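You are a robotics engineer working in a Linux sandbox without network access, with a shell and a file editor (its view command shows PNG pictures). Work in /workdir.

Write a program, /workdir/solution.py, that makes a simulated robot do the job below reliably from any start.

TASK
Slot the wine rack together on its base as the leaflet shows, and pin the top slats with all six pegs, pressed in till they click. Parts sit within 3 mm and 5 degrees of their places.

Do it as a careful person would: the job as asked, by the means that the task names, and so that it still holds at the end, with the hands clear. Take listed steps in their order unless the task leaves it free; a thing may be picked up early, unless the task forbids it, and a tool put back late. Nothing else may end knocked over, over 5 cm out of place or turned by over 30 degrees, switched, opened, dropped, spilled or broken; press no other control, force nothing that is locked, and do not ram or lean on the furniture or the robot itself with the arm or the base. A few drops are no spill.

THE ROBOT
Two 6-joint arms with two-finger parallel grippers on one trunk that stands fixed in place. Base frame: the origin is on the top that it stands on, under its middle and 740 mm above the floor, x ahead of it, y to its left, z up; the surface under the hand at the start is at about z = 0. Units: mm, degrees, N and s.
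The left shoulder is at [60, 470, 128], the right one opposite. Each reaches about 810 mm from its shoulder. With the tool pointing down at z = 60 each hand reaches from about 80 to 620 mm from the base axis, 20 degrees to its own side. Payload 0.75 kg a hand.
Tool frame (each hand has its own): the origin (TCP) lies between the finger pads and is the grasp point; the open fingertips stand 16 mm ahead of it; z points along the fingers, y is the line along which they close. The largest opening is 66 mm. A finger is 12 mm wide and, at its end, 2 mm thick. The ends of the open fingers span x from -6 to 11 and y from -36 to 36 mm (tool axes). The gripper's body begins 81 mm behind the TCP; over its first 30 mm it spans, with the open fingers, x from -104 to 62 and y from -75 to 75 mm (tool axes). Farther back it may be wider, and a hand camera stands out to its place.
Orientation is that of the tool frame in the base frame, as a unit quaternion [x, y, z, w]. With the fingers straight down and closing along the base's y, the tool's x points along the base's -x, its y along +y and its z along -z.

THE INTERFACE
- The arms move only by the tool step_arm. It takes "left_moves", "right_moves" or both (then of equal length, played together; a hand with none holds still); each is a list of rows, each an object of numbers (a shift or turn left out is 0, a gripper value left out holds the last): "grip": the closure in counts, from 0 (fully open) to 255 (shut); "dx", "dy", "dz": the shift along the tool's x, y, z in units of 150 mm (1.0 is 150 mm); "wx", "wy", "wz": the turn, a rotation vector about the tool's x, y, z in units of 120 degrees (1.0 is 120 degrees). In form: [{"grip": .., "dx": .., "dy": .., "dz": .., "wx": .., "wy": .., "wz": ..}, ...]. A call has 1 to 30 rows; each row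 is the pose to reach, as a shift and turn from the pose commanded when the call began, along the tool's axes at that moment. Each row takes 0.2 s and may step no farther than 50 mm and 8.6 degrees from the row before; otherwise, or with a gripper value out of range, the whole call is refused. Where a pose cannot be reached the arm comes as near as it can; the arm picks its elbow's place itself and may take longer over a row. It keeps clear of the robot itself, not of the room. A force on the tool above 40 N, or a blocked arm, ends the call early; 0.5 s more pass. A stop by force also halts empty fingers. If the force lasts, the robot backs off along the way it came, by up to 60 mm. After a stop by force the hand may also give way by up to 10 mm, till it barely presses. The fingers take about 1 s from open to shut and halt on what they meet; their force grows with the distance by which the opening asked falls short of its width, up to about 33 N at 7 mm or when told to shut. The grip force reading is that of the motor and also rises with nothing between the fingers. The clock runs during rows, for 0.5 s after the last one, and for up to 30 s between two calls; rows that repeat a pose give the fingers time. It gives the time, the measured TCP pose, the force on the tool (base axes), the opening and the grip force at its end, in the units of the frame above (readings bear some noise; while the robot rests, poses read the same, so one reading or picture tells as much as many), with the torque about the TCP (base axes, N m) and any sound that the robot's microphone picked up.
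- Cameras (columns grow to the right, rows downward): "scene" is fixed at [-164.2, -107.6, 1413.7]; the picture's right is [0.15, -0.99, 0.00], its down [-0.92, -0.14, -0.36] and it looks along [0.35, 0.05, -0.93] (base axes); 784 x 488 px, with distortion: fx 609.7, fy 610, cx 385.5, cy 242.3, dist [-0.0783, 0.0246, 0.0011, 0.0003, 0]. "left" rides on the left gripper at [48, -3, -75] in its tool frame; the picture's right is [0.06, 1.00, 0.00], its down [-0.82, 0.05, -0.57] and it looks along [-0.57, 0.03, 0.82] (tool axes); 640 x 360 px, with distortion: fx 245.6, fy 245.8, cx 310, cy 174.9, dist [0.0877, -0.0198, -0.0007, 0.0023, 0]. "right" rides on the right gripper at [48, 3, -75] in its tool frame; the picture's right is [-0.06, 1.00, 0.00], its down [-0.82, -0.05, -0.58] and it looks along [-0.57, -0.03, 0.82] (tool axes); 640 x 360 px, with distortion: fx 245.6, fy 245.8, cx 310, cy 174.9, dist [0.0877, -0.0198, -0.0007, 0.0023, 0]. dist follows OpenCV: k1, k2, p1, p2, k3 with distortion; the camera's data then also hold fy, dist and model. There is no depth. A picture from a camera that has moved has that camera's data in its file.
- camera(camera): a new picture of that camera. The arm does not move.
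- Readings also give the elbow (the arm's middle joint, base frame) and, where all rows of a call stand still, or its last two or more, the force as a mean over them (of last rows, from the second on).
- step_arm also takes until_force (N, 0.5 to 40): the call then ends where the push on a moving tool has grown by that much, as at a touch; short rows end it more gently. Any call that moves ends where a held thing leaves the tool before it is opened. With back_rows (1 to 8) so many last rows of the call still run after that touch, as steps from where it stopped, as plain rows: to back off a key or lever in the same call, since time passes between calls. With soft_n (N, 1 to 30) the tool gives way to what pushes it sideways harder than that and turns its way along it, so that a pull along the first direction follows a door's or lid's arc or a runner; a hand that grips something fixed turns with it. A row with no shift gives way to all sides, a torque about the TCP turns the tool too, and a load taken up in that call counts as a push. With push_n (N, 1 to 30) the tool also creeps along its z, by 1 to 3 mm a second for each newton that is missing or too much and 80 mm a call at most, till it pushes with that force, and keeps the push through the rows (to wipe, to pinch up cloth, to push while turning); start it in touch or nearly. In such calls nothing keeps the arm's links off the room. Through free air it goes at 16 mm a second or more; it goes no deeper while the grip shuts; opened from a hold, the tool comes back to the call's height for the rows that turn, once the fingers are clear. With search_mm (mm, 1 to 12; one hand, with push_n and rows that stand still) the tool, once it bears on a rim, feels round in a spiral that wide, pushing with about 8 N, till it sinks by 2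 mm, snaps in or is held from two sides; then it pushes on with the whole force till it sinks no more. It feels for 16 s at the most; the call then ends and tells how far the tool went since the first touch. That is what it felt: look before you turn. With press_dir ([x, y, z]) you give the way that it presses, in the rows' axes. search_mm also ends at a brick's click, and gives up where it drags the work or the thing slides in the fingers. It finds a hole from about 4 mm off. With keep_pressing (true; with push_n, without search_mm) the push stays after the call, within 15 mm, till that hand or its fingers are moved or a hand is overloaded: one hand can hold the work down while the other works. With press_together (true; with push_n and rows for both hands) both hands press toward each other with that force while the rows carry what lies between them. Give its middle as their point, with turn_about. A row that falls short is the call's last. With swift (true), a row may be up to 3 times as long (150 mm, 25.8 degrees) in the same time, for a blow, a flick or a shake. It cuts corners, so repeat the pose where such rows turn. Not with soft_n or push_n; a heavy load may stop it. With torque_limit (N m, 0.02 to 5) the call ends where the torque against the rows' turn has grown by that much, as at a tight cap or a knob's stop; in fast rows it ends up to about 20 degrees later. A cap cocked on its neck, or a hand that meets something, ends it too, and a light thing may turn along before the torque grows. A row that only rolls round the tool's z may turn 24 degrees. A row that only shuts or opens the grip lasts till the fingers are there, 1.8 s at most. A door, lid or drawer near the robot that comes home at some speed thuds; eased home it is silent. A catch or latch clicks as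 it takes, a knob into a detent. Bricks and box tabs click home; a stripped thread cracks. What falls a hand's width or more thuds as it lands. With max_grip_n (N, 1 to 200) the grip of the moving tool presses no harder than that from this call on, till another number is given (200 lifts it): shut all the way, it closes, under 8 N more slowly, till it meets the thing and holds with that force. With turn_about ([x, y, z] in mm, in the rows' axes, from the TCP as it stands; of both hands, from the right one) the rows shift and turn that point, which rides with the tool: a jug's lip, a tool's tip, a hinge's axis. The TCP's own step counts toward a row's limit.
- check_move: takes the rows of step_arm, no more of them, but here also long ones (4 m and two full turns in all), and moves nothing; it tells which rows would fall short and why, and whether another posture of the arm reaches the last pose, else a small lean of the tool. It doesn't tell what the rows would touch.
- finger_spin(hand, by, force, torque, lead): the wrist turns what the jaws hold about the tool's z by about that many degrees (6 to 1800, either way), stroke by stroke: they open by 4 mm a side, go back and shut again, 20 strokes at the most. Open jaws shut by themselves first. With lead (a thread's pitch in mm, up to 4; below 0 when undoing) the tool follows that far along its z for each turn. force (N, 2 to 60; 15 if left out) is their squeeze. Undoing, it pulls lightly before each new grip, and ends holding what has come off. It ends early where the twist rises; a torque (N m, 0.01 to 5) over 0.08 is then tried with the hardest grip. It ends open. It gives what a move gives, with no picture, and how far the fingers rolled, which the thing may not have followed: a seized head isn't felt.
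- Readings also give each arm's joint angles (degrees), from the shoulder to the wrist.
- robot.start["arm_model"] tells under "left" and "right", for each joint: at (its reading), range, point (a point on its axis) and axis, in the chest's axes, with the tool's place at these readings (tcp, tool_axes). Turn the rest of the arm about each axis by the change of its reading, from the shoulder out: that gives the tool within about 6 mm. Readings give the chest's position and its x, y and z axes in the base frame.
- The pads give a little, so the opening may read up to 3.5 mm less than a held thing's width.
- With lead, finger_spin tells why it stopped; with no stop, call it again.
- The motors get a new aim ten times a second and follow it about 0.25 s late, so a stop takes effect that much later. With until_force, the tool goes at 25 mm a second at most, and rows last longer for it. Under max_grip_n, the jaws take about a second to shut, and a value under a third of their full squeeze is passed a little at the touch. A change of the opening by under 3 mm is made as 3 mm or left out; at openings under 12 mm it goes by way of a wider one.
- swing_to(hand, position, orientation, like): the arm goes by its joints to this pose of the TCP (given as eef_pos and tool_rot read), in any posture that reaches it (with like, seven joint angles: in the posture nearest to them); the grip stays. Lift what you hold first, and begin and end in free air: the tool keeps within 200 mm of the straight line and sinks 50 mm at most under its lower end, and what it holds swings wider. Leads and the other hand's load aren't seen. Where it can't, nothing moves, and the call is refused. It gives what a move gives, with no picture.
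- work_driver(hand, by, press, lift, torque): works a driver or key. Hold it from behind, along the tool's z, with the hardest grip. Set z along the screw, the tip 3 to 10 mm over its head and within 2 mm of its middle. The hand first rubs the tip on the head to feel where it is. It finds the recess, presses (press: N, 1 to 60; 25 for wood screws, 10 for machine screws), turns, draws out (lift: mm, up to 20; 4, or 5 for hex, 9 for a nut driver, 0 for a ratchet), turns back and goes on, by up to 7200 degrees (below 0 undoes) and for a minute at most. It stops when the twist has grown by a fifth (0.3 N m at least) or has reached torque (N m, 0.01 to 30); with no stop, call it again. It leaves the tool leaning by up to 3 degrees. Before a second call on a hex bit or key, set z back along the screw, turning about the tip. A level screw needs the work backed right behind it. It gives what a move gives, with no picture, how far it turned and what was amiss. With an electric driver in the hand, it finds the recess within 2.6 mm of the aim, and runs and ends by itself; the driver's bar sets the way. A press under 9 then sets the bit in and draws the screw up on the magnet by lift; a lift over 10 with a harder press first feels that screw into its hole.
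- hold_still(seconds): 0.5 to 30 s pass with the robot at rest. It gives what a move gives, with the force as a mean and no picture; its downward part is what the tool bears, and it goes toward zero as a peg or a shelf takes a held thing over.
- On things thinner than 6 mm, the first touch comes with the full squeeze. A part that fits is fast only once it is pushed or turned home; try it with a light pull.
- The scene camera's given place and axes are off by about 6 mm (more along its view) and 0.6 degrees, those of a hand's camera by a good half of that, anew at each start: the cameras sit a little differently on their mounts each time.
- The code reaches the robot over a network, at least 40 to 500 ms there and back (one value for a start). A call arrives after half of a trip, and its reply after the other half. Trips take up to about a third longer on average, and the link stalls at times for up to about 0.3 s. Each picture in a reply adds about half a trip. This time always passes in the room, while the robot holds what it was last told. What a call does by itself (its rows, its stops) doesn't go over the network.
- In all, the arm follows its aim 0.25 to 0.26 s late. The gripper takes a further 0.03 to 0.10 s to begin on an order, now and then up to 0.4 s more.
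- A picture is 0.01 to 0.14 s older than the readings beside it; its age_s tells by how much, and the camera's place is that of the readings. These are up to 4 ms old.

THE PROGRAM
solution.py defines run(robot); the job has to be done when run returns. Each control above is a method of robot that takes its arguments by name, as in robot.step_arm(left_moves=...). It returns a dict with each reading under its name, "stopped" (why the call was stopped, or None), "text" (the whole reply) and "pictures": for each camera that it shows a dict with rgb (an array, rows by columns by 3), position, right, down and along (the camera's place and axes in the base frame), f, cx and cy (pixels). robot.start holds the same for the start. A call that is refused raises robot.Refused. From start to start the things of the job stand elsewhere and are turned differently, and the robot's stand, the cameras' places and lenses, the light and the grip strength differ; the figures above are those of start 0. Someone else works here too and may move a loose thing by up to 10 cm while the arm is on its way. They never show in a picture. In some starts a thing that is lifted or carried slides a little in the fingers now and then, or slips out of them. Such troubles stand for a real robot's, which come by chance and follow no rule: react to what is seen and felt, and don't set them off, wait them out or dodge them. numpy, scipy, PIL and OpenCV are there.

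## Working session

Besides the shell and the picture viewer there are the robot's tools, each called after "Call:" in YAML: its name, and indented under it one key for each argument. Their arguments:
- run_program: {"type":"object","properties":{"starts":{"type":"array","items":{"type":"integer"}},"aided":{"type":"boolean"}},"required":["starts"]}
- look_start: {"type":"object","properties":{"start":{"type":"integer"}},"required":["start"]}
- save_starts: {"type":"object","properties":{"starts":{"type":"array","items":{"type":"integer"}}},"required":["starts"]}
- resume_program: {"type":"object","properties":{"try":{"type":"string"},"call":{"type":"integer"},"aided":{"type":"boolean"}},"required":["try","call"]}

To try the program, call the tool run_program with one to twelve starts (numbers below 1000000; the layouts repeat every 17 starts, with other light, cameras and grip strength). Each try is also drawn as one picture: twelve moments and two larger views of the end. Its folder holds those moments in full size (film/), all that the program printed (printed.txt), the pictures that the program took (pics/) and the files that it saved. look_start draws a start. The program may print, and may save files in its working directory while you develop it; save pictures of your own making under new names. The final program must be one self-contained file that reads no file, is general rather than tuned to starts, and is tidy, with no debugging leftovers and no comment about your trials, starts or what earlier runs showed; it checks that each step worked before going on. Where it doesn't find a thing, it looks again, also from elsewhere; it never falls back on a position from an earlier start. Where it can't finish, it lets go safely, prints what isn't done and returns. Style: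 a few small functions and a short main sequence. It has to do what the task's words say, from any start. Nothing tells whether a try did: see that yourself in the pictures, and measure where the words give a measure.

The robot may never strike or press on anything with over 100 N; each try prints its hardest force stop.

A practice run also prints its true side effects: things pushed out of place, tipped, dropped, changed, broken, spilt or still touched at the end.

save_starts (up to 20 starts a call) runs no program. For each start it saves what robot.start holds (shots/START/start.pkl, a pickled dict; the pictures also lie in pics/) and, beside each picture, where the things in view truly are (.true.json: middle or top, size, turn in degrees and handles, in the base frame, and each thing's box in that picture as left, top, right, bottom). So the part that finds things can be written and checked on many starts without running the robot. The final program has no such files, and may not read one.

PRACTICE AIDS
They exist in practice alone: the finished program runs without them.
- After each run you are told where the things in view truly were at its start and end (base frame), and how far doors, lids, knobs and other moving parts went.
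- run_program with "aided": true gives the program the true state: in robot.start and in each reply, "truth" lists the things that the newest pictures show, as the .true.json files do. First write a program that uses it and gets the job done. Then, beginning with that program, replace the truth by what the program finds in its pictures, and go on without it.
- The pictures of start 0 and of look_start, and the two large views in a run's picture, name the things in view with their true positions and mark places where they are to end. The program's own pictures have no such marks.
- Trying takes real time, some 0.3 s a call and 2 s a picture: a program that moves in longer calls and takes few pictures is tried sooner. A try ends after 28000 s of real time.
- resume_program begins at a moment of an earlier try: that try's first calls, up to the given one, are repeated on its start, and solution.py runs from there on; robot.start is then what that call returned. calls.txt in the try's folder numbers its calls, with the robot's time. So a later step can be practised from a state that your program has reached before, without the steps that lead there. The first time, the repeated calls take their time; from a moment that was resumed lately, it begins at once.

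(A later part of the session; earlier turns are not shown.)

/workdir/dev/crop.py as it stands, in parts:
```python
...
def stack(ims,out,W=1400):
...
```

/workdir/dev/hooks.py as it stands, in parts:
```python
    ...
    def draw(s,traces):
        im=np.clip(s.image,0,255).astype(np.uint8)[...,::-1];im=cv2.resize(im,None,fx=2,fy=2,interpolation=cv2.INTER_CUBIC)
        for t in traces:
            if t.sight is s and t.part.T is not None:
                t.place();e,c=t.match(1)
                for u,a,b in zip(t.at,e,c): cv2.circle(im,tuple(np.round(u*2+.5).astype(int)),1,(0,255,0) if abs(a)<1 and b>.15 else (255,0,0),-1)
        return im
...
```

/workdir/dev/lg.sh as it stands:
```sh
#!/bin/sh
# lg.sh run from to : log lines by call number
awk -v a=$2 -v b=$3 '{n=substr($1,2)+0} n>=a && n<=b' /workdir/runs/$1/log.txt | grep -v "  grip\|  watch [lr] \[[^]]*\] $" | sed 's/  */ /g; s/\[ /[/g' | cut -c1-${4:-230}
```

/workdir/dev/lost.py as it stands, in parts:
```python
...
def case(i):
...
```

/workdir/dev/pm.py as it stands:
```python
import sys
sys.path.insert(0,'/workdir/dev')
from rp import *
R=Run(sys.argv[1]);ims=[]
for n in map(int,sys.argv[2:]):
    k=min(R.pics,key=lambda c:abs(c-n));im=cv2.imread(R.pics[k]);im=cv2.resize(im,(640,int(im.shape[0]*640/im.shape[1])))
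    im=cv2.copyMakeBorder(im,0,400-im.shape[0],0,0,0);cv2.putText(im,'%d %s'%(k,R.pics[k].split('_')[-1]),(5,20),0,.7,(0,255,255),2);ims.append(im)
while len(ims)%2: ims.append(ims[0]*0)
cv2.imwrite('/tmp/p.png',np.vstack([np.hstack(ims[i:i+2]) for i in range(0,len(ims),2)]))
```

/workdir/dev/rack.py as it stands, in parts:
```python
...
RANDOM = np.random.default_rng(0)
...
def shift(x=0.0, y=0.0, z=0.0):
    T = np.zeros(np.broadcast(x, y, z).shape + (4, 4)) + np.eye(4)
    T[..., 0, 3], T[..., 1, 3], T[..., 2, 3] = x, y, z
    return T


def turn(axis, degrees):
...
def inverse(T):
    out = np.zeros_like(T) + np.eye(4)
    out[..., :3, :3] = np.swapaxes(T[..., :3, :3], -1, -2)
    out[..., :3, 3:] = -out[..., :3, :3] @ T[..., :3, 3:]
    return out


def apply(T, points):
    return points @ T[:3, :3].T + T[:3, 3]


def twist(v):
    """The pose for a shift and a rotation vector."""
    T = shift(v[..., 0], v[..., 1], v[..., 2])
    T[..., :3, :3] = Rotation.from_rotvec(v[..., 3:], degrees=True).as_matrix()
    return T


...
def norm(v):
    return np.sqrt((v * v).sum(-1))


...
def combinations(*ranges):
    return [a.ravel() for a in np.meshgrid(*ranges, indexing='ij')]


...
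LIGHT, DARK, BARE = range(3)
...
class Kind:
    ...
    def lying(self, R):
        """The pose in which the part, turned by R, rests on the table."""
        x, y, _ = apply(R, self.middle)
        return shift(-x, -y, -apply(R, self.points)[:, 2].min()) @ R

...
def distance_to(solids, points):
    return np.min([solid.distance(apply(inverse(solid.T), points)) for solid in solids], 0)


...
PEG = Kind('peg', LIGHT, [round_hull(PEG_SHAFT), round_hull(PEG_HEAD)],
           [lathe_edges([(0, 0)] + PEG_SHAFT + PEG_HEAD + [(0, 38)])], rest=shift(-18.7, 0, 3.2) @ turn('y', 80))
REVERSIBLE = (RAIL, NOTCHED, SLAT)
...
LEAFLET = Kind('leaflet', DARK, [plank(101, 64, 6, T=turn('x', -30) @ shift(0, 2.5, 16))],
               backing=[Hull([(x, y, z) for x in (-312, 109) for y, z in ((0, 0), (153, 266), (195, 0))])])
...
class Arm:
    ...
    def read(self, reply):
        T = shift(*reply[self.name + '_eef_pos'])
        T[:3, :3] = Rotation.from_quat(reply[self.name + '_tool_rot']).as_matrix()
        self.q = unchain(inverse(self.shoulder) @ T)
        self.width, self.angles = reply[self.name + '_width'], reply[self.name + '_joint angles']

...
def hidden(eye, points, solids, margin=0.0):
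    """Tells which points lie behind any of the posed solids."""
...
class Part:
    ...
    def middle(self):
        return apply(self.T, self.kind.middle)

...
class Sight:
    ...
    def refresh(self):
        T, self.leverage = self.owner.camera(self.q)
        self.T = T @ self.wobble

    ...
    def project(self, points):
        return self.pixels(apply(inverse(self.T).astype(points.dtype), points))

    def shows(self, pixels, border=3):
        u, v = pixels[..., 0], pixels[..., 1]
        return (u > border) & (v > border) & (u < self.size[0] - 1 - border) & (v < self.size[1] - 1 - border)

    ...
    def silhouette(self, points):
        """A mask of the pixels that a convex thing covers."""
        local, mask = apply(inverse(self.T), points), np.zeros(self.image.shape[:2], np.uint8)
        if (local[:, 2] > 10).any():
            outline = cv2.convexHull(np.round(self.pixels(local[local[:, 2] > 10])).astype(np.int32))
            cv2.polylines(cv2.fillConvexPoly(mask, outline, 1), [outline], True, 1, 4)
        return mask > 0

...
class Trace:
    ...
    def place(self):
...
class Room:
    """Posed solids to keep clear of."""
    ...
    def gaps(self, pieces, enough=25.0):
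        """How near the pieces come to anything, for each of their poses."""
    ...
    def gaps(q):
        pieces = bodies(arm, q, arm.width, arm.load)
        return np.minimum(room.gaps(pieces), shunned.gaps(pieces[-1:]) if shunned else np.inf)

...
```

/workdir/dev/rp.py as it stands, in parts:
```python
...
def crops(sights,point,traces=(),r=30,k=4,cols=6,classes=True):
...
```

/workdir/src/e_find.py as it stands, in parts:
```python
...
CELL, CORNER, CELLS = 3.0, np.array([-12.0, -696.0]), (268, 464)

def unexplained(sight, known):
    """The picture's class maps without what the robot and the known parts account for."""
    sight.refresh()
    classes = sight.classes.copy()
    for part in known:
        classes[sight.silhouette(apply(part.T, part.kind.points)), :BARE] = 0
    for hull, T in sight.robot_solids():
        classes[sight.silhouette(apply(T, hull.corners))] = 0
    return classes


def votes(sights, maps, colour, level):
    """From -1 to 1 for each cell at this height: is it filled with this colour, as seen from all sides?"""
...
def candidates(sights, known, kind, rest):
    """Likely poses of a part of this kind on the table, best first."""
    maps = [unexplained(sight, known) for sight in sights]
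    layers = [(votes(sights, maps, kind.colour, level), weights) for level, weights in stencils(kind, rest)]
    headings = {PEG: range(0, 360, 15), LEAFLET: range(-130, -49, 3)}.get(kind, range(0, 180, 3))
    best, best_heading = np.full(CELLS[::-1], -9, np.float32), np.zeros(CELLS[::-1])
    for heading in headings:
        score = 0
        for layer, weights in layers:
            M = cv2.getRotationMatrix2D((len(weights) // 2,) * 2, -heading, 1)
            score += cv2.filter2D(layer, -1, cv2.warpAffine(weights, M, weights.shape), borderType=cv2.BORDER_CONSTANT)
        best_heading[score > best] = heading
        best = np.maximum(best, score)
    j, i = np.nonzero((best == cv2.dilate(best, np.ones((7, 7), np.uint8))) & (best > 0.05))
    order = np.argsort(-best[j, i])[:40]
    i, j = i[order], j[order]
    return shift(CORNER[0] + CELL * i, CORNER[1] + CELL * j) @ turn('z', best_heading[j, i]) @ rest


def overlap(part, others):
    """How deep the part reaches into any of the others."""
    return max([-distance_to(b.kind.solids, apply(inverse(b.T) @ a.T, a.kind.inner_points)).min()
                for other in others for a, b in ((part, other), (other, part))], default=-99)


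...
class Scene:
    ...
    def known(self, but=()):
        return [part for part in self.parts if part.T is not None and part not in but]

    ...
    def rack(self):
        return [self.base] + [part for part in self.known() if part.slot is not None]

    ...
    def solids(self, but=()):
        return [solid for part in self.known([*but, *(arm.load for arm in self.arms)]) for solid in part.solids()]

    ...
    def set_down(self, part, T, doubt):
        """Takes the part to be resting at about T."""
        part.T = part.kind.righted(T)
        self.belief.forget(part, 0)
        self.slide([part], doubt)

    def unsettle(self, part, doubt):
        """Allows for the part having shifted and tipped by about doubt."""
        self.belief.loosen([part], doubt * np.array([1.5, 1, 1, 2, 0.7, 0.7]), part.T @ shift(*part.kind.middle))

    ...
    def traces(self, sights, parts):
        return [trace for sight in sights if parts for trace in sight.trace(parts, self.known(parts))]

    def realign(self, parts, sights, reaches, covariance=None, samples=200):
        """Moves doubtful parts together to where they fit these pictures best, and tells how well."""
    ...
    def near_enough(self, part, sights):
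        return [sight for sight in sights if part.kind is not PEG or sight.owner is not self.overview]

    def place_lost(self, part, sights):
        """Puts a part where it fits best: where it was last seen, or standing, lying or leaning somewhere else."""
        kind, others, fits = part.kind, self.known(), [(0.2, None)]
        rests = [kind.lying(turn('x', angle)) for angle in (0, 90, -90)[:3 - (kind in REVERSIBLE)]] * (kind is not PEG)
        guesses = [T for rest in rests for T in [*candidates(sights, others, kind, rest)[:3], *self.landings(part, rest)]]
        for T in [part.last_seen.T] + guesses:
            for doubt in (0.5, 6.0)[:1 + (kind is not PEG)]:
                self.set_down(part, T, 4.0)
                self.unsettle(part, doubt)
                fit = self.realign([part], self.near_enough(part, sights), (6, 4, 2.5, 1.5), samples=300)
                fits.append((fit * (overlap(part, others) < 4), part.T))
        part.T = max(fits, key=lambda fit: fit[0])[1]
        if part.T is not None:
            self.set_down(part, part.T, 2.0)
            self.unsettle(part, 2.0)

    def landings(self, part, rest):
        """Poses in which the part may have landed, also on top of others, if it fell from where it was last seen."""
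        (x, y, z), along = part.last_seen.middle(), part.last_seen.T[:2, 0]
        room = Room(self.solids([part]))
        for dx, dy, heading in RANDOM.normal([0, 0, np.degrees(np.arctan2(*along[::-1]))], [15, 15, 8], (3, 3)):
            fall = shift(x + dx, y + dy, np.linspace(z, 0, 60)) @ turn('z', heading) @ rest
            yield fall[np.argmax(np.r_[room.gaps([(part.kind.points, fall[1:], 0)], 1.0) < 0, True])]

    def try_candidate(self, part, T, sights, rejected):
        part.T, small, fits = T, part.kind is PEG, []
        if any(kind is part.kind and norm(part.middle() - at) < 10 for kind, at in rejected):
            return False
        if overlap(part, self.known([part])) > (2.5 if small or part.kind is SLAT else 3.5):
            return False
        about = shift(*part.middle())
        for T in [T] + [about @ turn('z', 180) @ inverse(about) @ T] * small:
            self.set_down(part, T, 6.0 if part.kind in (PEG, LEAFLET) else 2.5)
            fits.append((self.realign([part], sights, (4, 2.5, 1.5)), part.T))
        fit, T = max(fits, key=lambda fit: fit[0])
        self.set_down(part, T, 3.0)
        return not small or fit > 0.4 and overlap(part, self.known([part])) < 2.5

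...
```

```bash
cd /workdir; python3 - <<'E'
p='src/e_find.py';s=open(p).read()
s=s.replace('''def unexplained(sight, known):
    """The picture's class maps without what the robot and the known parts account for."""
    sight.refresh()
    classes = sight.classes.copy()
    for part in known:
        classes[sight.silhouette(apply(part.T, part.kind.points)), :BARE] = 0
''','''def unexplained(sight, known, wanted):
    """The picture's class maps without what the robot and the known parts of the wanted colours account for."""
    sight.refresh()
    classes = sight.classes.copy()
    for part in known:
        if part.kind.colour in wanted or part.kind is LEAFLET:
            classes[sight.silhouette(apply(part.T, part.kind.points)), :BARE] = 0
''')
s=s.replace('''    maps = [unexplained(sight, known) for sight in sights]
    layers''','''    maps = [unexplained(sight, known, (LIGHT, DARK)) for sight in sights]
    layers''')
s=s.replace('''def overlap(part, others):''','''def landings(sights, known, kind, place, count=8):
    """Poses about this place, also tilted or on top of others, in which a part fills what is unexplained."""
    maps = [unexplained(sight, known, [kind.colour]) for sight in sights]
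    volume = np.array([votes(sights, maps, kind.colour, z) for z in np.arange(-6, 290, 6)]).T
    volume[..., 0] = -1
    origin, size, room = np.r_[CORNER, -6], np.array([CELL, CELL, 6]), Room([s for p in known for s in p.solids()])
    body = RANDOM.uniform(kind.low, kind.high, (200, 3))
    body = body[distance_to(kind.wood, body) < -1][:100] - kind.middle

    def filled(poses):
        points = body @ np.swapaxes(poses[:, :3, :3], 1, 2) + poses[:, None, :3, 3]
        cells = np.round((points - origin) / size).astype(int).clip(0, np.array(volume.shape) - 1)
        return volume[tuple(cells.T)].mean(0) - (norm(poses[:, :2, 3] - place[:2]) / 500) ** 2

    def score(poses):
        return filled(poses) + 0.02 * room.gaps([(body, poses, 0)], 0.0)

    seeds = np.argwhere(volume > 0.1)
    odds = volume[volume > 0.1] ** 2 * np.exp(-(norm(seeds[:, :2] * CELL + CORNER - place[:2]) / 150) ** 2)
    if not odds.sum():
        return []
    x, y, z = (RANDOM.choice(seeds, 20000, p=odds / odds.sum()) * size + origin).T
    heading, roll = RANDOM.uniform(0, 360, (2, len(x)))
    poses = shift(x, y, z) @ turn('z', heading) @ turn('y', RANDOM.normal(0, 30, len(x))) @ turn('x', roll)
    poses = poses[np.argsort(-filled(poses))[:300]]
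    for reach in np.linspace(1, 0.15, 60):
        moved = poses @ twist(reach * RANDOM.normal(0, [15, 6, 6, 20, 6, 6], (len(poses), 6)))
        poses = np.where((score(moved) > score(poses))[:, None, None], moved, poses)
    poses, best = poses[np.argsort(-score(poses))], []
    while len(poses) and len(best) < count:
        best.append(poses[0] @ shift(*-kind.middle))
        apart = inverse(poses[0]) @ poses
        alike = (norm(apart[:, :3, 3]) < 20) & (np.abs(np.einsum('kii->ki', apart)).min(1) > 0.9)
        poses = poses[~alike]
    global DEBUG; DEBUG=score(np.array(best)@shift(*kind.middle))
    return best


def overlap(part, others):''')
a=s.index('    def place_lost(');b=s.index('    def try_candidate(')
s=s[:a]+'''    def place_lost(self, part, sights):
        """Puts a part where it fits best: where it was last seen, or standing, lying or leaning somewhere else."""
        kind, others, fits = part.kind, self.known(), [(0.2, None)]
        rests = [kind.lying(turn('x', angle)) for angle in (0, 90, -90)[:3 - (kind in REVERSIBLE)]] * (kind is not PEG)
        guesses = [T for rest in rests for T in candidates(sights, others, kind, rest)[:3]]
        if rests:
            guesses += landings(sights, others, kind, part.last_seen.middle())
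        for T in [part.last_seen.T] + guesses:
            for doubt in (0.5, 6.0)[:1 + (kind is not PEG)]:
                self.set_down(part, T, 4.0)
                self.unsettle(part, doubt)
                fit = self.realign([part], self.near_enough(part, sights), (6, 4, 2.5, 1.5), samples=300)
                fits.append((fit * (overlap(part, others) < 4), part.T))
        part.T = max(fits, key=lambda fit: fit[0])[1]
        if part.T is not None:
            self.set_down(part, part.T, 2.0)
            self.unsettle(part, 2.0)

'''+s[b:]
open(p,'w').write(s)
E
./e <<'E'
E
cat > dev/t56.py <<'E'
"""landings on one case: t56.py case n"""
from lost import *
i,n=int(sys.argv[1]),int(sys.argv[2])
S,p,ov,hs=case(i);ss=[ov[min(n//2,len(ov)-1)]]+hs[2:n+2][-10:]
t=time.process_time();L=landings(ss,S.known(),p.kind,p.last_seen.middle());print('%.1fs'%(time.process_time()-t))
others=S.known();res=[]
for T,sc in zip(L,rack.DEBUG):
    p.T=T;m=p.middle();line='%s z%s %.2f ov %.1f'%(m,(T[2,:3]*10).round(),sc,overlap(p,others))
    for d in (3,6):
        S.set_down(p,T,4.);S.unsettle(p,d);f=S.realign([p],ss,(6,4,2.5,1.5),samples=300);res.append((f,p.T))
        line+=' -> %s z%s %.2f ov %.1f'%(p.middle(),(p.T[2,:3]*10).round(),f,overlap(p,others))
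    print(line)
rows=[]
for T in (L[0],max(res,key=lambda r:r[0])[1]):
    p.T=T;tr=S.traces(ss,[p]);ims=[]
    for t_ in sorted(tr,key=lambda t:-t.weight.sum())[:5]:
        s=t_.sight;r=int(np.clip(np.ptp(t_.at,axis=0).max()*.7,60,175));im=draw(s,[t_],2);u=np.clip((t_.at.min(0)+t_.at.max(0))/2,r,s.size-r)
        ims.append(cv2.resize(cv2.getRectSubPix(im,(4*r,4*r),tuple(u*2)),(360,360),interpolation=cv2.INTER_AREA))
    rows.append(np.hstack(ims+[np.zeros((360,360,3),np.uint8)]*(5-len(ims))))
cv2.imwrite('/tmp/p.png',np.vstack(rows))
E
cd dev; python3 t56.py 3 4; python3 t56.py 0 4;  python3 t56.py 9 4
```

```text
1.0s
[372.8  91.6  57.1] z[ 4.  9. -2.] 0.66 ov -0.6 -> [374.8  91.9  56.5] z[ 4.  9. -0.] 0.76 ov -0.8 -> [374.8  91.9  56.4] z[ 4.  9. -1.] 0.73 ov -0.2
[373.9  90.9  54. ] z[4. 9. 2.] 0.60 ov 1.0 -> [375.4  92.4  55.6] z[4. 9. 0.] 0.75 ov -1.1 -> [375.   92.4  56. ] z[4. 9. 0.] 0.76 ov -1.3
[363.9  86.4  60.4] z[-4. -7. -7.] 0.58 ov 6.0 -> [374.8  92.9  57.6] z[-4. -8. -5.] 0.48 ov 4.0 -> [374.   91.7  56.6] z[-4. -8. -5.] 0.48 ov 5.0
[378.   99.8  51.2] z[ 4.  7. -7.] 0.55 ov 5.5 -> [375.   92.8  56.6] z[ 4.  8. -5.] 0.46 ov 4.4 -> [376.   92.5  58.3] z[ 4.  9. -2.] 0.51 ov -1.9
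[370.6  90.3  58.7] z[-3. -6.  7.] 0.52 ov 7.0 -> [374.9  91.5  55.5] z[-3. -8.  5.] 0.28 ov 5.5 -> [373.3  89.8  48.1] z[-4. -8.  4.] 0.31 ov 7.4
[279.7 190.8 353.7] z[10.  1. -3.] 0.52 ov -161.6 -> [276.7 204.  347.3] z[ 9.  2. -3.] -0.07 ov -151.4 -> [265.3 217.1 368.8] z[ 9.  2. -3.] -0.02 ov -165.9
[367.5  90.9  53.7] z[-3.  2.  9.] 0.52 ov 7.3 -> [371.2  87.8  49.6] z[-3.  4.  8.] 0.21 ov 7.2 -> [374.2  86.9  45.3] z[-4.  5.  8.] 0.25 ov 7.2
[390.   78.4  64. ] z[-5. -8. -2.] 0.50 ov -6.0 -> [382.7  87.4  59.9] z[-5. -9. -1.] 0.21 ov -5.2 -> [374.7  92.3  59. ] z[-4. -9. -1.] 0.60 ov -3.9
1.0s
[243.8  56.3  10.1] z[ -0.  -1. -10.] 0.71 ov 6.0 -> [246.9  57.2   5.5] z[ 0.  0. 10.] 1.14 ov 6.0 -> [246.8  57.1   5.5] z[ 0.  1. 10.] 1.13 ov 6.0
[248.1  55.    9. ] z[0. 5. 8.] 0.68 ov 6.0 -> [248.8  52.8   8.4] z[ 0.  3. 10.] 0.67 ov 6.0 -> [246.   56.    7.2] z[-0.  1. 10.] 1.00 ov 6.0
[240.1  71.3  11.3] z[ 0. -4. -9.] 0.67 ov 6.0 -> [245.3  58.    6.1] z[-0.  1. 10.] 0.90 ov 6.0 -> [246.   57.    7.5] z[ 0. -0. 10.] 1.05 ov 6.0
[241.8  57.5  15.4] z[ 0. -9.  4.] 0.64 ov 6.0 -> [243.8  52.7  10.9] z[-0. -7.  7.] 0.66 ov 6.0 -> [249.1  59.7   1.4] z[ 0. -6.  8.] 0.83 ov 6.0
[241.9  49.8  15.4] z[ -0. -10.  -3.] 0.63 ov 6.0 -> [237.3  48.4  17.3] z[  0. -10.   0.] 0.45 ov 6.0 -> [235.8  51.6  23.2] z[ -0. -10.   2.] 0.69 ov 5.0
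[243.1  75.   15.2] z[-0.  6. -8.] 0.63 ov 6.0 -> [244.7  66.3  11.1] z[-0. -3.  9.] 0.62 ov 6.0 -> [245.6  55.3   9.2] z[ 0. -0. 10.] 0.90 ov 6.0
[239.8  70.7  17.7] z[ 0.  9. -5.] 0.61 ov 6.0 -> [252.3  59.1  18.9] z[ 0.  8. -5.] 0.43 ov 6.0 -> [236.5  55.   19.4] z[ 0. 10.  2.] 0.62 ov 6.0
[232.8  73.   16.3] z[ -0. -10.   0.] 0.59 ov 6.0 -> [236.5  53.6  20.7] z[ -0. -10.  -2.] 0.70 ov 5.5 -> [232.6  65.6  21.9] z[ -0. -10.  -2.] 0.68 ov 5.4
1.0s
[438.2 185.6  62.3] z[-4. -7.  6.] 0.56 ov 6.8 -> [438.6 189.7  64. ] z[-4. -6.  6.] 0.19 ov 7.3 -> [436.4 193.3  65.4] z[-4. -6.  6.] 0.18 ov 6.9
[435.8 191.6  59.8] z[-5. -9.  2.] 0.52 ov 6.9 -> [438.3 197.8  55.8] z[-4. -8.  4.] 0.14 ov 7.1 -> [446.4 193.2  55.6] z[-5. -7.  6.] 0.14 ov 7.1
[442.  205.6  54.3] z[ 4. -7. -6.] 0.52 ov 7.4 -> [443.6 194.9  61.6] z[ 4. -7. -6.] 0.17 ov 7.3 -> [441.8 195.5  62.9] z[ 4. -6. -6.] 0.19 ov 7.3
[444.6 211.6  52.9] z[ 4. -9. -1.] 0.50 ov 6.6 -> [442.1 198.6  51.3] z[ 5. -8. -4.] 0.10 ov 7.4 -> [448.5 218.4  51.7] z[ 4. -9. -3.] 0.08 ov 6.3
[430.  193.5  64.7] z[-4. -2.  9.] 0.45 ov 6.9 -> [429.2 189.7  62.4] z[-5. -4.  8.] 0.16 ov 5.7 -> [431.1 188.   63. ] z[-5. -4.  8.] 0.16 ov 6.7
[441.5 207.7  50.8] z[ 4.  8. -4.] 0.43 ov 6.7 -> [444.8 193.1  56.2] z[ 5.  8. -3.] 0.05 ov 6.4 -> [448.3 199.3  47.9] z[5. 8. 3.] 0.11 ov 6.8
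[416.  143.9  86.5] z[-4. -5.  7.] 0.40 ov 6.0 -> [417.7 152.9  89.5] z[-4. -5.  7.] 0.11 ov 7.4 -> [428.2 142.3  86. ] z[-6. -3.  8.] 0.14 ov 7.5
[430.3 171.4  74.8] z[4. 7. 6.] 0.40 ov 7.4 -> [436.3 187.2  67.4] z[4. 6. 6.] 0.19 ov 7.0 -> [437.  187.9  66.5] z[4. 7. 6.] 0.19 ov 7.0
```

View /tmp/p.png

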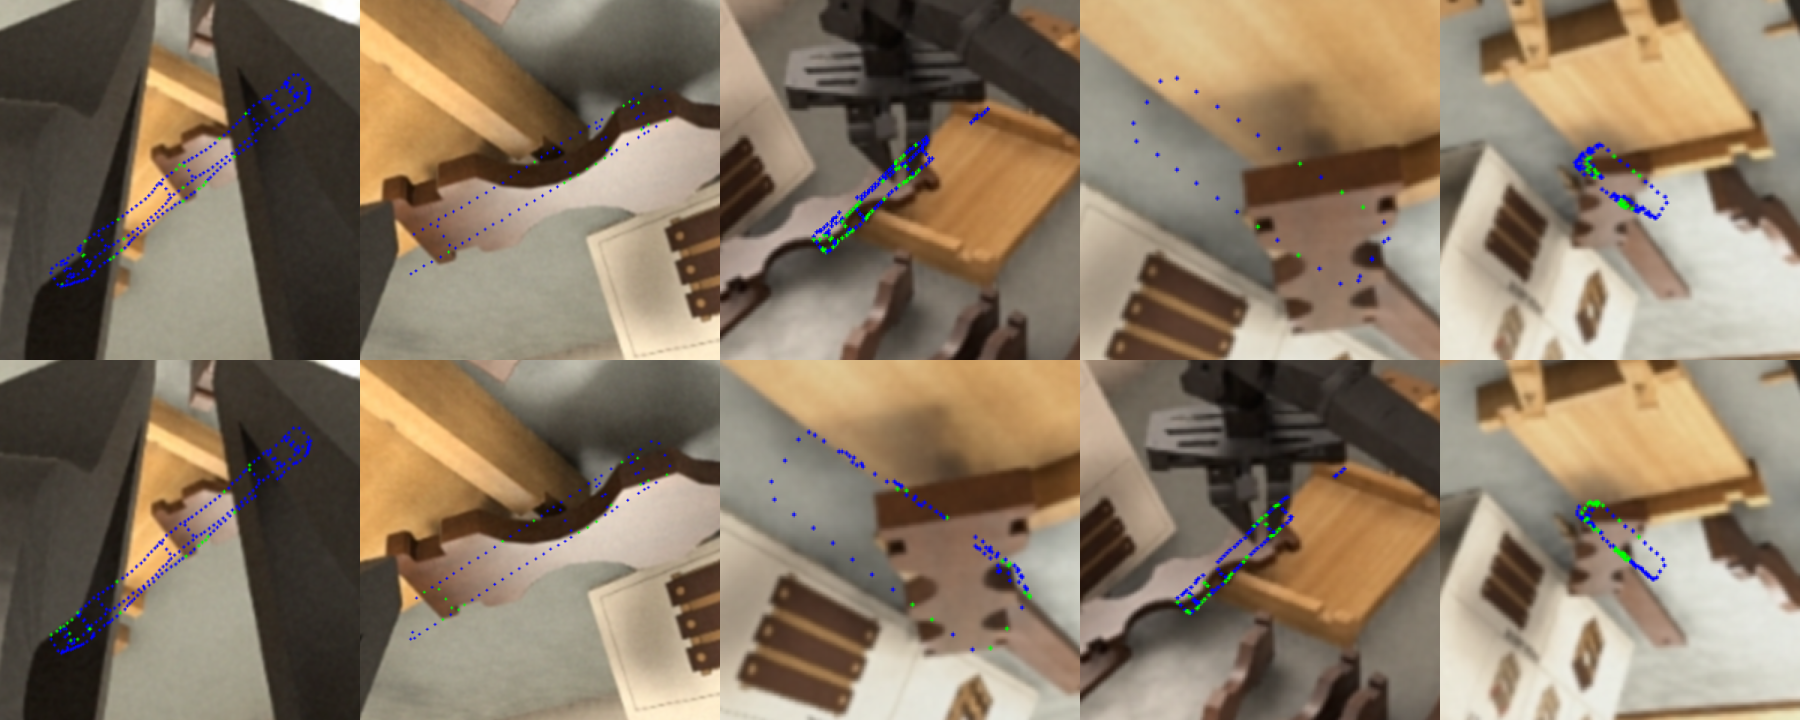

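```bash
cd /workdir/dev; cat > t57.py <<'E'
from lost import *
i=int(sys.argv[1]);c=np.array(eval(sys.argv[2]),float)
S,p,ov,hs=case(i);ss=ov[1:3]+hs[2:12]
print({o.name:v for o,v in S.table_colour.items()})
for s in ss:
    u=s.project(c)
    if s.shows(u):
        v=s.image[int(u[1]),int(u[0])];l=np.log((v+10)/(S.table_colour[s.owner]+10));print(s.owner.name,s.n,v,'red %.3f yel %.3f green %.2f'%(l[0]-l[1],l[1]-l[2],l[1]))
crops(ss,c,r=110,k=1,cols=8)
im=cv2.imread('/tmp/p.png');cv2.imwrite('/tmp/p.png',im)
E
python3 t57.py 9 "(470,205,38)"
```

```text
{'left': array([150. , 145.2, 127.7], dtype=float32), 'right': array([149. , 147.1, 135. ], dtype=float32), 'scene': array([110. , 102. ,  90.1], dtype=float32)}
scene 154 [134.5 112.4 101.2] red 0.097 yel -0.016 green 0.09
scene 157 [135.  113.5 102. ] red 0.092 yel -0.015 green 0.10
left 155 [190.6 170.4 154.5] red 0.075 yel -0.027 green 0.15
right 156 [98.  94.7 86.2] red 0.020 yel 0.004 green -0.41
left 161 [181.8 160.3 144.4] red 0.088 yel -0.021 green 0.09
right 162 [78.3 47.3 26.6] red 0.421 yel 0.367 green -1.01
left 169 [164.9 145.5 129.7] red 0.087 yel -0.012 green 0.00
right 170 [148.  124.2 109.8] red 0.152 yel 0.033 green -0.16
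left 177 [183.6 165.  148.1] red 0.071 yel -0.018 green 0.12
right 178 [123.   95.6  78.7] red 0.219 yel 0.093 green -0.40
right 186 [112.1  97.9  80.5] red 0.112 yel 0.095 green -0.38
```

View /tmp/p.png

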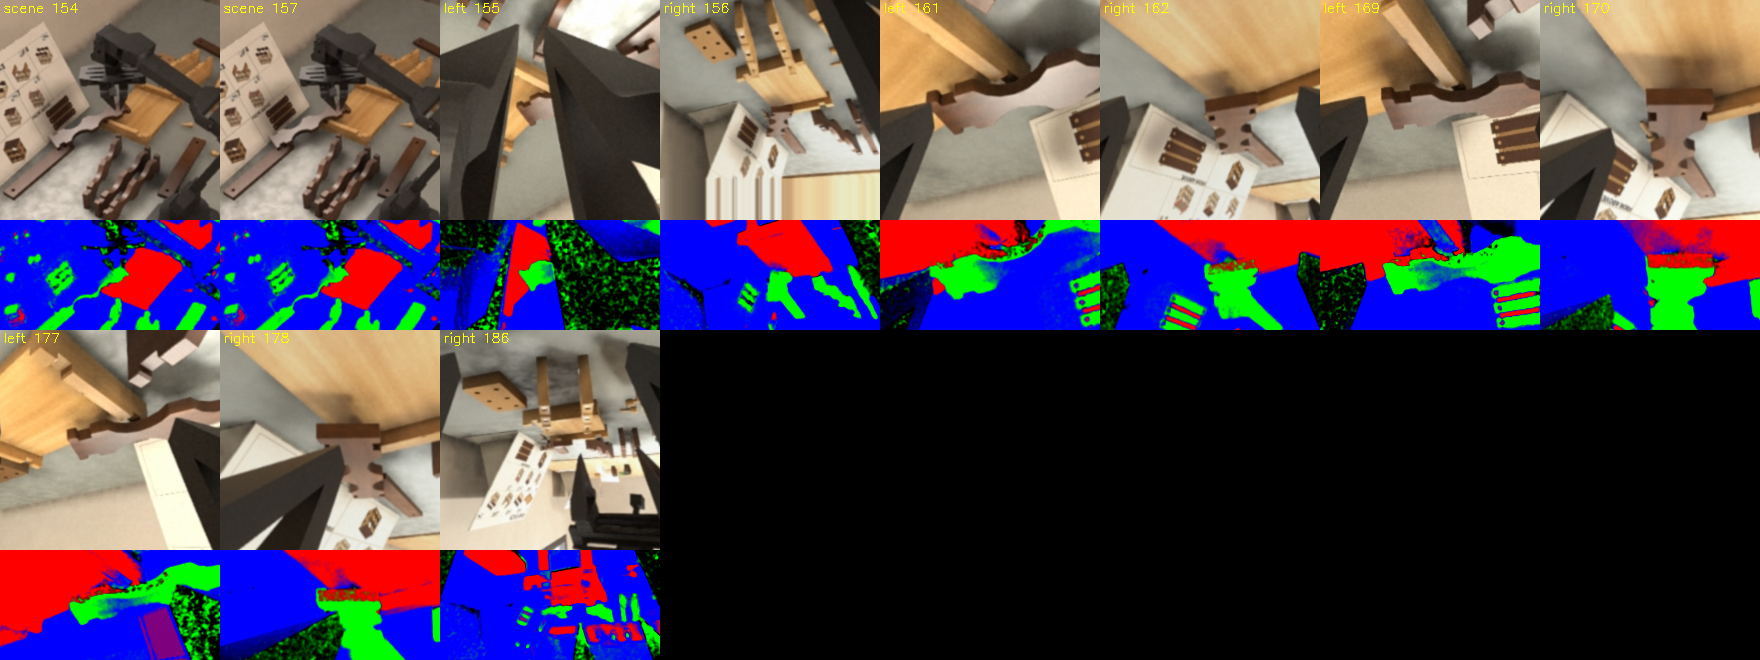

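```bash
cd /workdir; python3 - <<'E'
p='src/e_find.py';s=open(p).read()
s=s.replace('''def unexplained(sight, known, wanted):
    """The picture's class maps without what the robot and the known parts of the wanted colours account for."""
    sight.refresh()
    classes = sight.classes.copy()
    for part in known:
        if part.kind.colour in wanted or part.kind is LEAFLET:
            classes[sight.silhouette(apply(part.T, part.kind.points)), :BARE] = 0
''','''def unexplained(sight, known):
    """The picture's class maps without what the robot and the known parts account for."""
    sight.refresh()
    classes = sight.classes.copy()
    for part in known:
        classes[sight.silhouette(apply(part.T, part.kind.points)), :BARE] = 0
''')
s=s.replace("unexplained(sight, known, (LIGHT, DARK))","unexplained(sight, known)")
a=s.index('def landings(');b=s.index('def overlap(part, others):')
s=s[:a]+'''def filling(sights, known, colour, points):
    """From -1 to 1 for each point: is it filled with this colour, going by the pictures in which nothing hides it?"""
    total, solids = np.zeros((len(points), 3)), [solid for part in known for solid in part.solids()]
    for sight in sights:
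        maps = unexplained(sight, [])
        maps[..., colour] = unexplained(sight, [part for part in known if part.kind.colour == colour])[..., colour]
        i = np.flatnonzero(total[:, BARE] < 1.5)
        local = apply(inverse(sight.T), points[i])
        pixels = sight.pixels(local)
        shown = sight.shows(pixels) & (local[:, 2] > 20)
        i, seen = i[shown], maps[tuple(pixels[shown, ::-1].round().astype(int).T)]
        wood = seen[:, BARE] < 0.5
        seen[wood] *= ~hidden(sight.T[:3, 3], points[i[wood]], solids)[:, None]
        total[i] += seen
    share = (2 * total[:, colour] - total.sum(1)) / (total.sum(1) + 1)
    i = np.flatnonzero(total.sum(1) < 1)
    share[i] -= 0.5 * (Room(solids).gaps([(np.zeros((1, 3)), shift(*points[i].T), 0)], 0.0) < 0)
    return np.where(points[:, 2] < 0, -1, share)


def landings(sights, known, kind, place, count=8, cell=5.0):
    """Poses about this place, also tilted or on top of others, in which a part fills what is unexplained."""
    origin, shape = np.r_[place[:2] - 50 * cell, -3], np.array([100, 100, 54])
    points = origin + cell * np.stack(combinations(*map(range, shape)), 1)
    volume = filling(sights, known, kind.colour, points)
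    body = RANDOM.uniform(kind.low, kind.high, (300, 3))
    body = body[distance_to(kind.wood, body) < -1][:150] - kind.middle

    def score(poses):
        cells = (body @ np.swapaxes(poses[:, :3, :3], 1, 2) + poses[:, None, :3, 3] - origin) / cell
        return volume[np.ravel_multi_index(cells.round().astype(int).T, shape, 'clip')].mean(0)

    odds = np.maximum(volume, 1e-6) ** 3
    x, y, z = RANDOM.choice(points, 20000, p=odds / odds.sum()).T
    heading, roll = RANDOM.uniform(0, 360, (2, len(x)))
    poses = shift(x, y, z) @ turn('z', heading) @ turn('y', RANDOM.normal(0, 30, len(x))) @ turn('x', roll)
    poses = poses[np.argsort(-score(poses))[:400]]
    for reach in np.linspace(1, 0.1, 120):
        moved = poses @ twist(reach * RANDOM.normal(0, [20, 5, 5, 20, 5, 5], (len(poses), 6)))
        poses = np.where((score(moved) > score(poses))[:, None, None], moved, poses)
    poses, best = poses[np.argsort(-score(poses))], []
    while len(poses) and len(best) < count:
        best.append(poses[0] @ shift(*-kind.middle))
        apart = inverse(poses[0]) @ poses
        poses = poses[(norm(apart[:, :3, 3]) > 20) | (np.abs(np.einsum('kii->ki', apart)).min(1) < 0.9)]
    global DEBUG; DEBUG=score(np.array(best)@shift(*kind.middle))
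    return best


'''+s[b:]
open(p,'w').write(s)
E
./e <<'E'
E
cd dev; python3 t56.py 3 4; python3 t56.py 0 4;  python3 t56.py 9 4
```

```text
1.9s
[374.2  92.4  58.5] z[ 4.  9. -2.] 0.53 ov -2.2 -> [374.5  91.8  57. ] z[ 4.  9. -0.] 0.74 ov -0.8 -> [374.9  91.8  56.9] z[ 4.  9. -1.] 0.74 ov -0.5
[270.2 162.  375.7] z[10. -0. -1.] 0.50 ov -176.9 -> [276.1 171.4 374.7] z[10. -0.  0.] -0.11 ov -180.8 -> [263.3 178.5 376.3] z[10.  1. -0.] -0.09 ov -179.2
[272.9 177.8 363. ] z[10.  0. -1.] 0.48 ov -172.7 -> [277.6 184.4 352.6] z[10.  1. -1.] -0.09 ov -159.8 -> [259.2 188.8 350.2] z[10.  3.  0.] -0.05 ov -145.3
[372.8  91.3  55.2] z[4. 9. 3.] 0.47 ov 0.7 -> [374.9  92.6  56. ] z[4. 9. 0.] 0.76 ov -1.3 -> [375.1  93.   55.1] z[4. 9. 0.] 0.74 ov -1.0
[374.   90.8  53.3] z[-4.  7.  6.] 0.45 ov 6.0 -> [374.7  91.7  54.5] z[-4.  8.  4.] 0.53 ov 3.7 -> [374.6  91.1  56.1] z[-4.  9.  3.] 0.51 ov 3.8
[372.   90.2  57.3] z[-4.  7. -6.] 0.39 ov 5.1 -> [375.   92.7  55.2] z[-5.  8. -5.] 0.33 ov 4.0 -> [375.5  92.4  55. ] z[-4.  9. -2.] 0.49 ov 0.5
[368.3  90.6  58.5] z[-3. -2.  9.] 0.38 ov 7.3 -> [372.5  89.3  58.9] z[-4. -5.  8.] 0.16 ov 5.1 -> [374.2  88.1  38.8] z[-4. -6.  7.] 0.19 ov 7.5
[267.7 156.6 332.8] z[10.  1. -3.] 0.38 ov -140.1 -> [261.  144.4 328.9] z[ 9.  1. -3.] -0.04 ov -132.4 -> [265.1 155.8 321.6] z[ 9.  2. -4.] -0.03 ov -130.5
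2.9s
[245.8  46.2  12.3] z[  0.   3. -10.] 0.69 ov 6.0 -> [246.8  56.4   5.6] z[ 0. -0. 10.] 1.08 ov 6.0 -> [247.3  56.2   5.5] z[ 0.  0. 10.] 1.07 ov 6.0
[248.2  40.2  13.2] z[ 0. -3. -9.] 0.69 ov 6.0 -> [245.8  51.8   9.4] z[ 0.  1. 10.] 0.94 ov 6.0 -> [245.2  57.3   7.1] z[-0.  1. 10.] 1.05 ov 6.0
[252.   13.5  13.3] z[  0.  -3. -10.] 0.68 ov 6.0 -> [250.1  38.2   9. ] z[ 0.  1. 10.] 0.83 ov 6.0 -> [252.8  30.1   6.8] z[ 0.  1. 10.] 0.80 ov 6.0
[259.8  -8.6   9.5] z[-0.  3. -9.] 0.67 ov 6.0 -> [259.6   0.9   9.9] z[ 0. -2. 10.] 0.51 ov 6.0 -> [253.9  20.3   9. ] z[ 0. -0. 10.] 0.66 ov 6.0
[240.7  66.4  10. ] z[-0. -0. 10.] 0.66 ov 6.0 -> [246.7  56.9   5.9] z[-0. -0. 10.] 1.10 ov 6.0 -> [246.9  57.5   4.7] z[-0. -0. 10.] 1.09 ov 6.0
[241.7  38.1  17.9] z[  0. -10.   2.] 0.66 ov 6.0 -> [238.8  47.5  20. ] z[ -0. -10.   3.] 0.75 ov 6.0 -> [238.7  47.9  19.1] z[ 0. -9.  3.] 0.73 ov 6.0
[244.2  47.1  15.3] z[-0. -7.  7.] 0.66 ov 6.0 -> [245.3  51.5   9.6] z[-0. -5.  8.] 0.88 ov 6.0 -> [245.6  52.2   9. ] z[-0. -5.  9.] 0.91 ov 6.0
[251.9  25.2  13. ] z[ 0. -4.  9.] 0.66 ov 6.0 -> [246.2  53.8   6.3] z[ 0. -0. 10.] 0.93 ov 6.0 -> [247.   53.2   6.7] z[ 0. -4.  9.] 0.90 ov 6.0
2.4s
[438.  194.9  62.8] z[-4.  7. -6.] 0.42 ov 7.5 -> [440.1 193.6  64.5] z[-4.  6. -6.] 0.18 ov 7.2 -> [444.3 195.7  59.8] z[-5.  6. -6.] 0.18 ov 7.2
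[442.3 209.3  58.8] z[3. 9. 2.] 0.35 ov 3.5 -> [438.8 192.9  54.7] z[4. 8. 4.] 0.12 ov 7.4 -> [440.3 198.1  57.8] z[4. 7. 5.] 0.14 ov 7.1
[434.3 189.7  64.8] z[ 4. -9. -1.] 0.32 ov 7.1 -> [435.4 189.   61.6] z[ 5. -8. -3.] 0.13 ov 7.0 -> [437.8 193.5  57.6] z[ 4. -8. -4.] 0.16 ov 7.2
[419.6 130.3  89.7] z[ 4. -9. -1.] 0.32 ov 2.5 -> [415.3 125.5  93. ] z[ 4. -8. -4.] 0.17 ov -3.2 -> [414.9 126.7  93.5] z[ 5. -8. -4.] 0.17 ov -0.7
[435.1 174.5  67.1] z[ 4. -8. -5.] 0.32 ov 6.7 -> [438.9 189.7  64. ] z[ 4. -7. -6.] 0.20 ov 7.2 -> [439.  191.5  64.3] z[ 4. -7. -6.] 0.19 ov 6.8
[436.2 187.9  64.9] z[-5. -3.  8.] 0.32 ov 7.2 -> [432.4 193.6  59.2] z[-5. -4.  8.] 0.18 ov 6.5 -> [433.4 192.7  59.3] z[-5. -4.  8.] 0.17 ov 7.2
[423.8 142.8  84.1] z[-4. -7.  6.] 0.31 ov 5.3 -> [421.4 170.1  87.3] z[-4. -6.  7.] 0.16 ov 2.5 -> [427.3 168.   81.8] z[-4. -6.  6.] 0.17 ov 7.3
[336.2 240.4 330.5] z[ 9. -1.  5.] 0.31 ov -173.1 -> [339.9 252.1 327.8] z[ 9. -0.  4.] 0.02 ov -157.1 -> [349.7 230.1 320.6] z[ 9. -1.  5.] 0.02 ov -163.0
```

View /tmp/p.png

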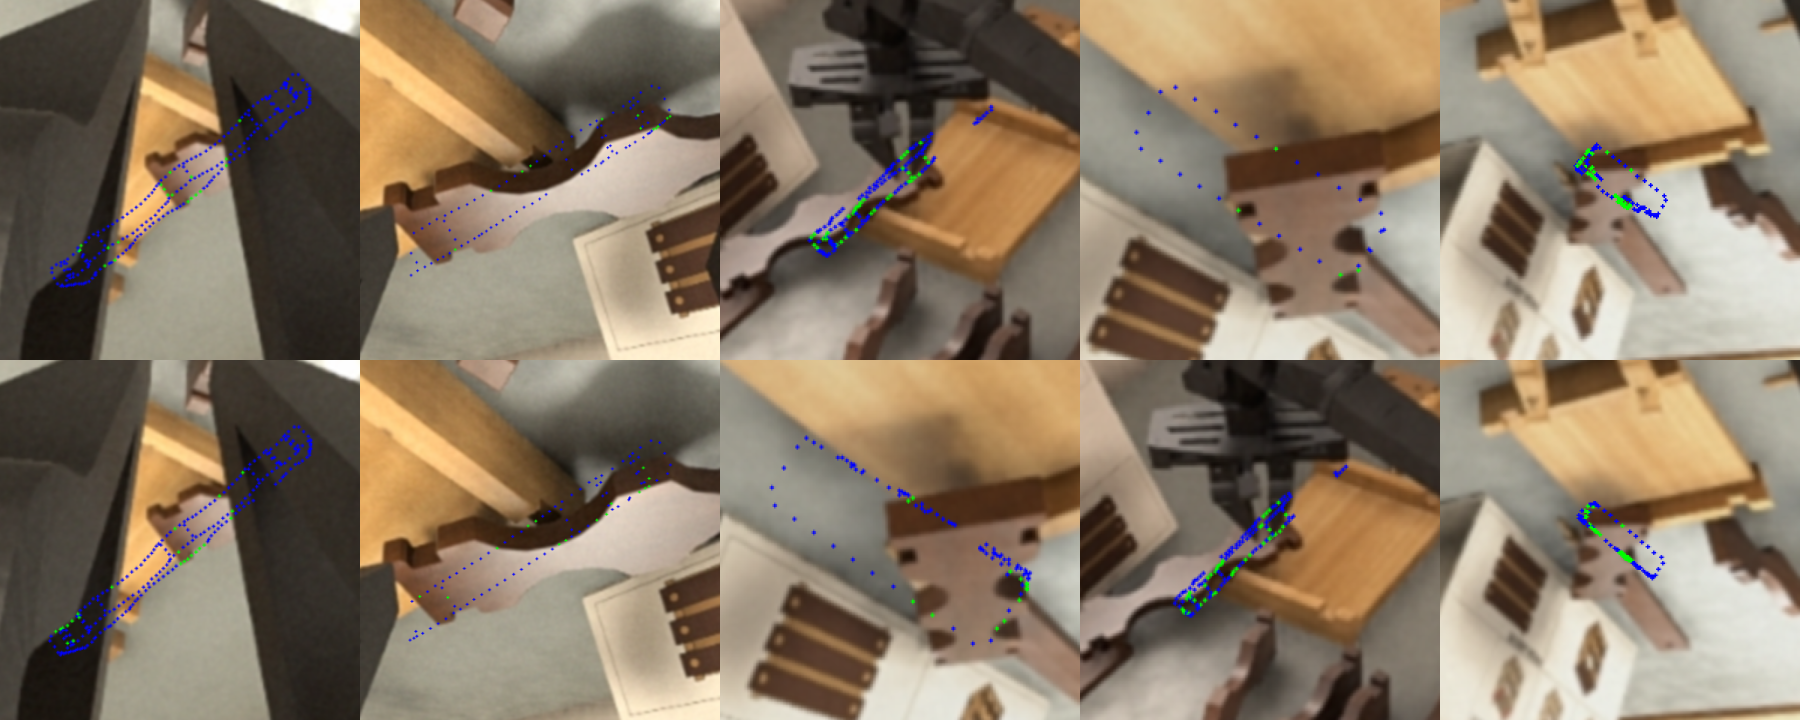

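```bash
cd /workdir/dev; ./lg.sh 032_start86 135 165 170; python3 pm.py 032_start86 151 157 161 162
```

```text
[135 266s] chase p17
[135 266s] look l:0.74 | p17 [-11.4 -2.7 0. ] 0.04/30 ; p19 [-5. 3.8 -0. ] 0.61/87
[135 266s] CARRY left r7 [428.5 405.7 28. ] -> [340.5 136.6 47.6] slot cost 2.2 lean 0/0 at [-3.2 -0. 26. ] cpu 47
[138 275s] travel l [428.9 402.7 76.5] err [-0.2 0.2 0.5]
[140 275s] look l:0.91 s:0.82 | 
[141 278s] straight l d [0.3 -0.7 -50.1] err [0.2 1. 0.4] [0.2 0.1 -0. ] F [0.9 -1.2 2.3] CONTACT
[143 282s] straight l d [0. 0. 55.] err [-0.3 -0.2 -2.7] [0.5 0.2 0.2] F [0.2 0.9 -4.4] 
[144 285s] STOP stopped in row 9 (left hand): the held thing left the tool; the commanded pose is now the measured one clock: 285.0
[144 285s] TEXT ['stopped in row 9 (left hand): the held thing left the tool; the commanded pose is now the measured one']
[144 285s] PRINT Trying again, as the arm was stopped: stopped in row 9 (left hand): the held thing left the tool; the commanded pose is now the measured one
[144 285s] RECOVER
[146 287s] straight l d [0. 0. 0.] err [-0.1 -0.4 0.5] [-0. -0.2 -0. ] F [1. 0.1 -3.3] CONTACT
[148 291s] straight l d [-7.8 6. 48.7] err [0.3 -0. 8.2] [-0.9 -0.7 0.1] F [-0.3 -0.7 -2.9] 
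[150 294s] travel l [267.7 438.2 309. ] err [0.9 -0.5 -2. ]
[153 294s] look s:0.79 l:0.84 r:0.79 | p19 [0.1 -0. -0. ] 0.26/25
[156 294s] find r7?
[162 310s] find r7?
[163 318s] travel l [268. 438.1 308. ] err [1.2 -0.6 -3. ]
[164 322s] travel r [272.8 -444.4 311.4] err [0. -0.2 -0.1]
```

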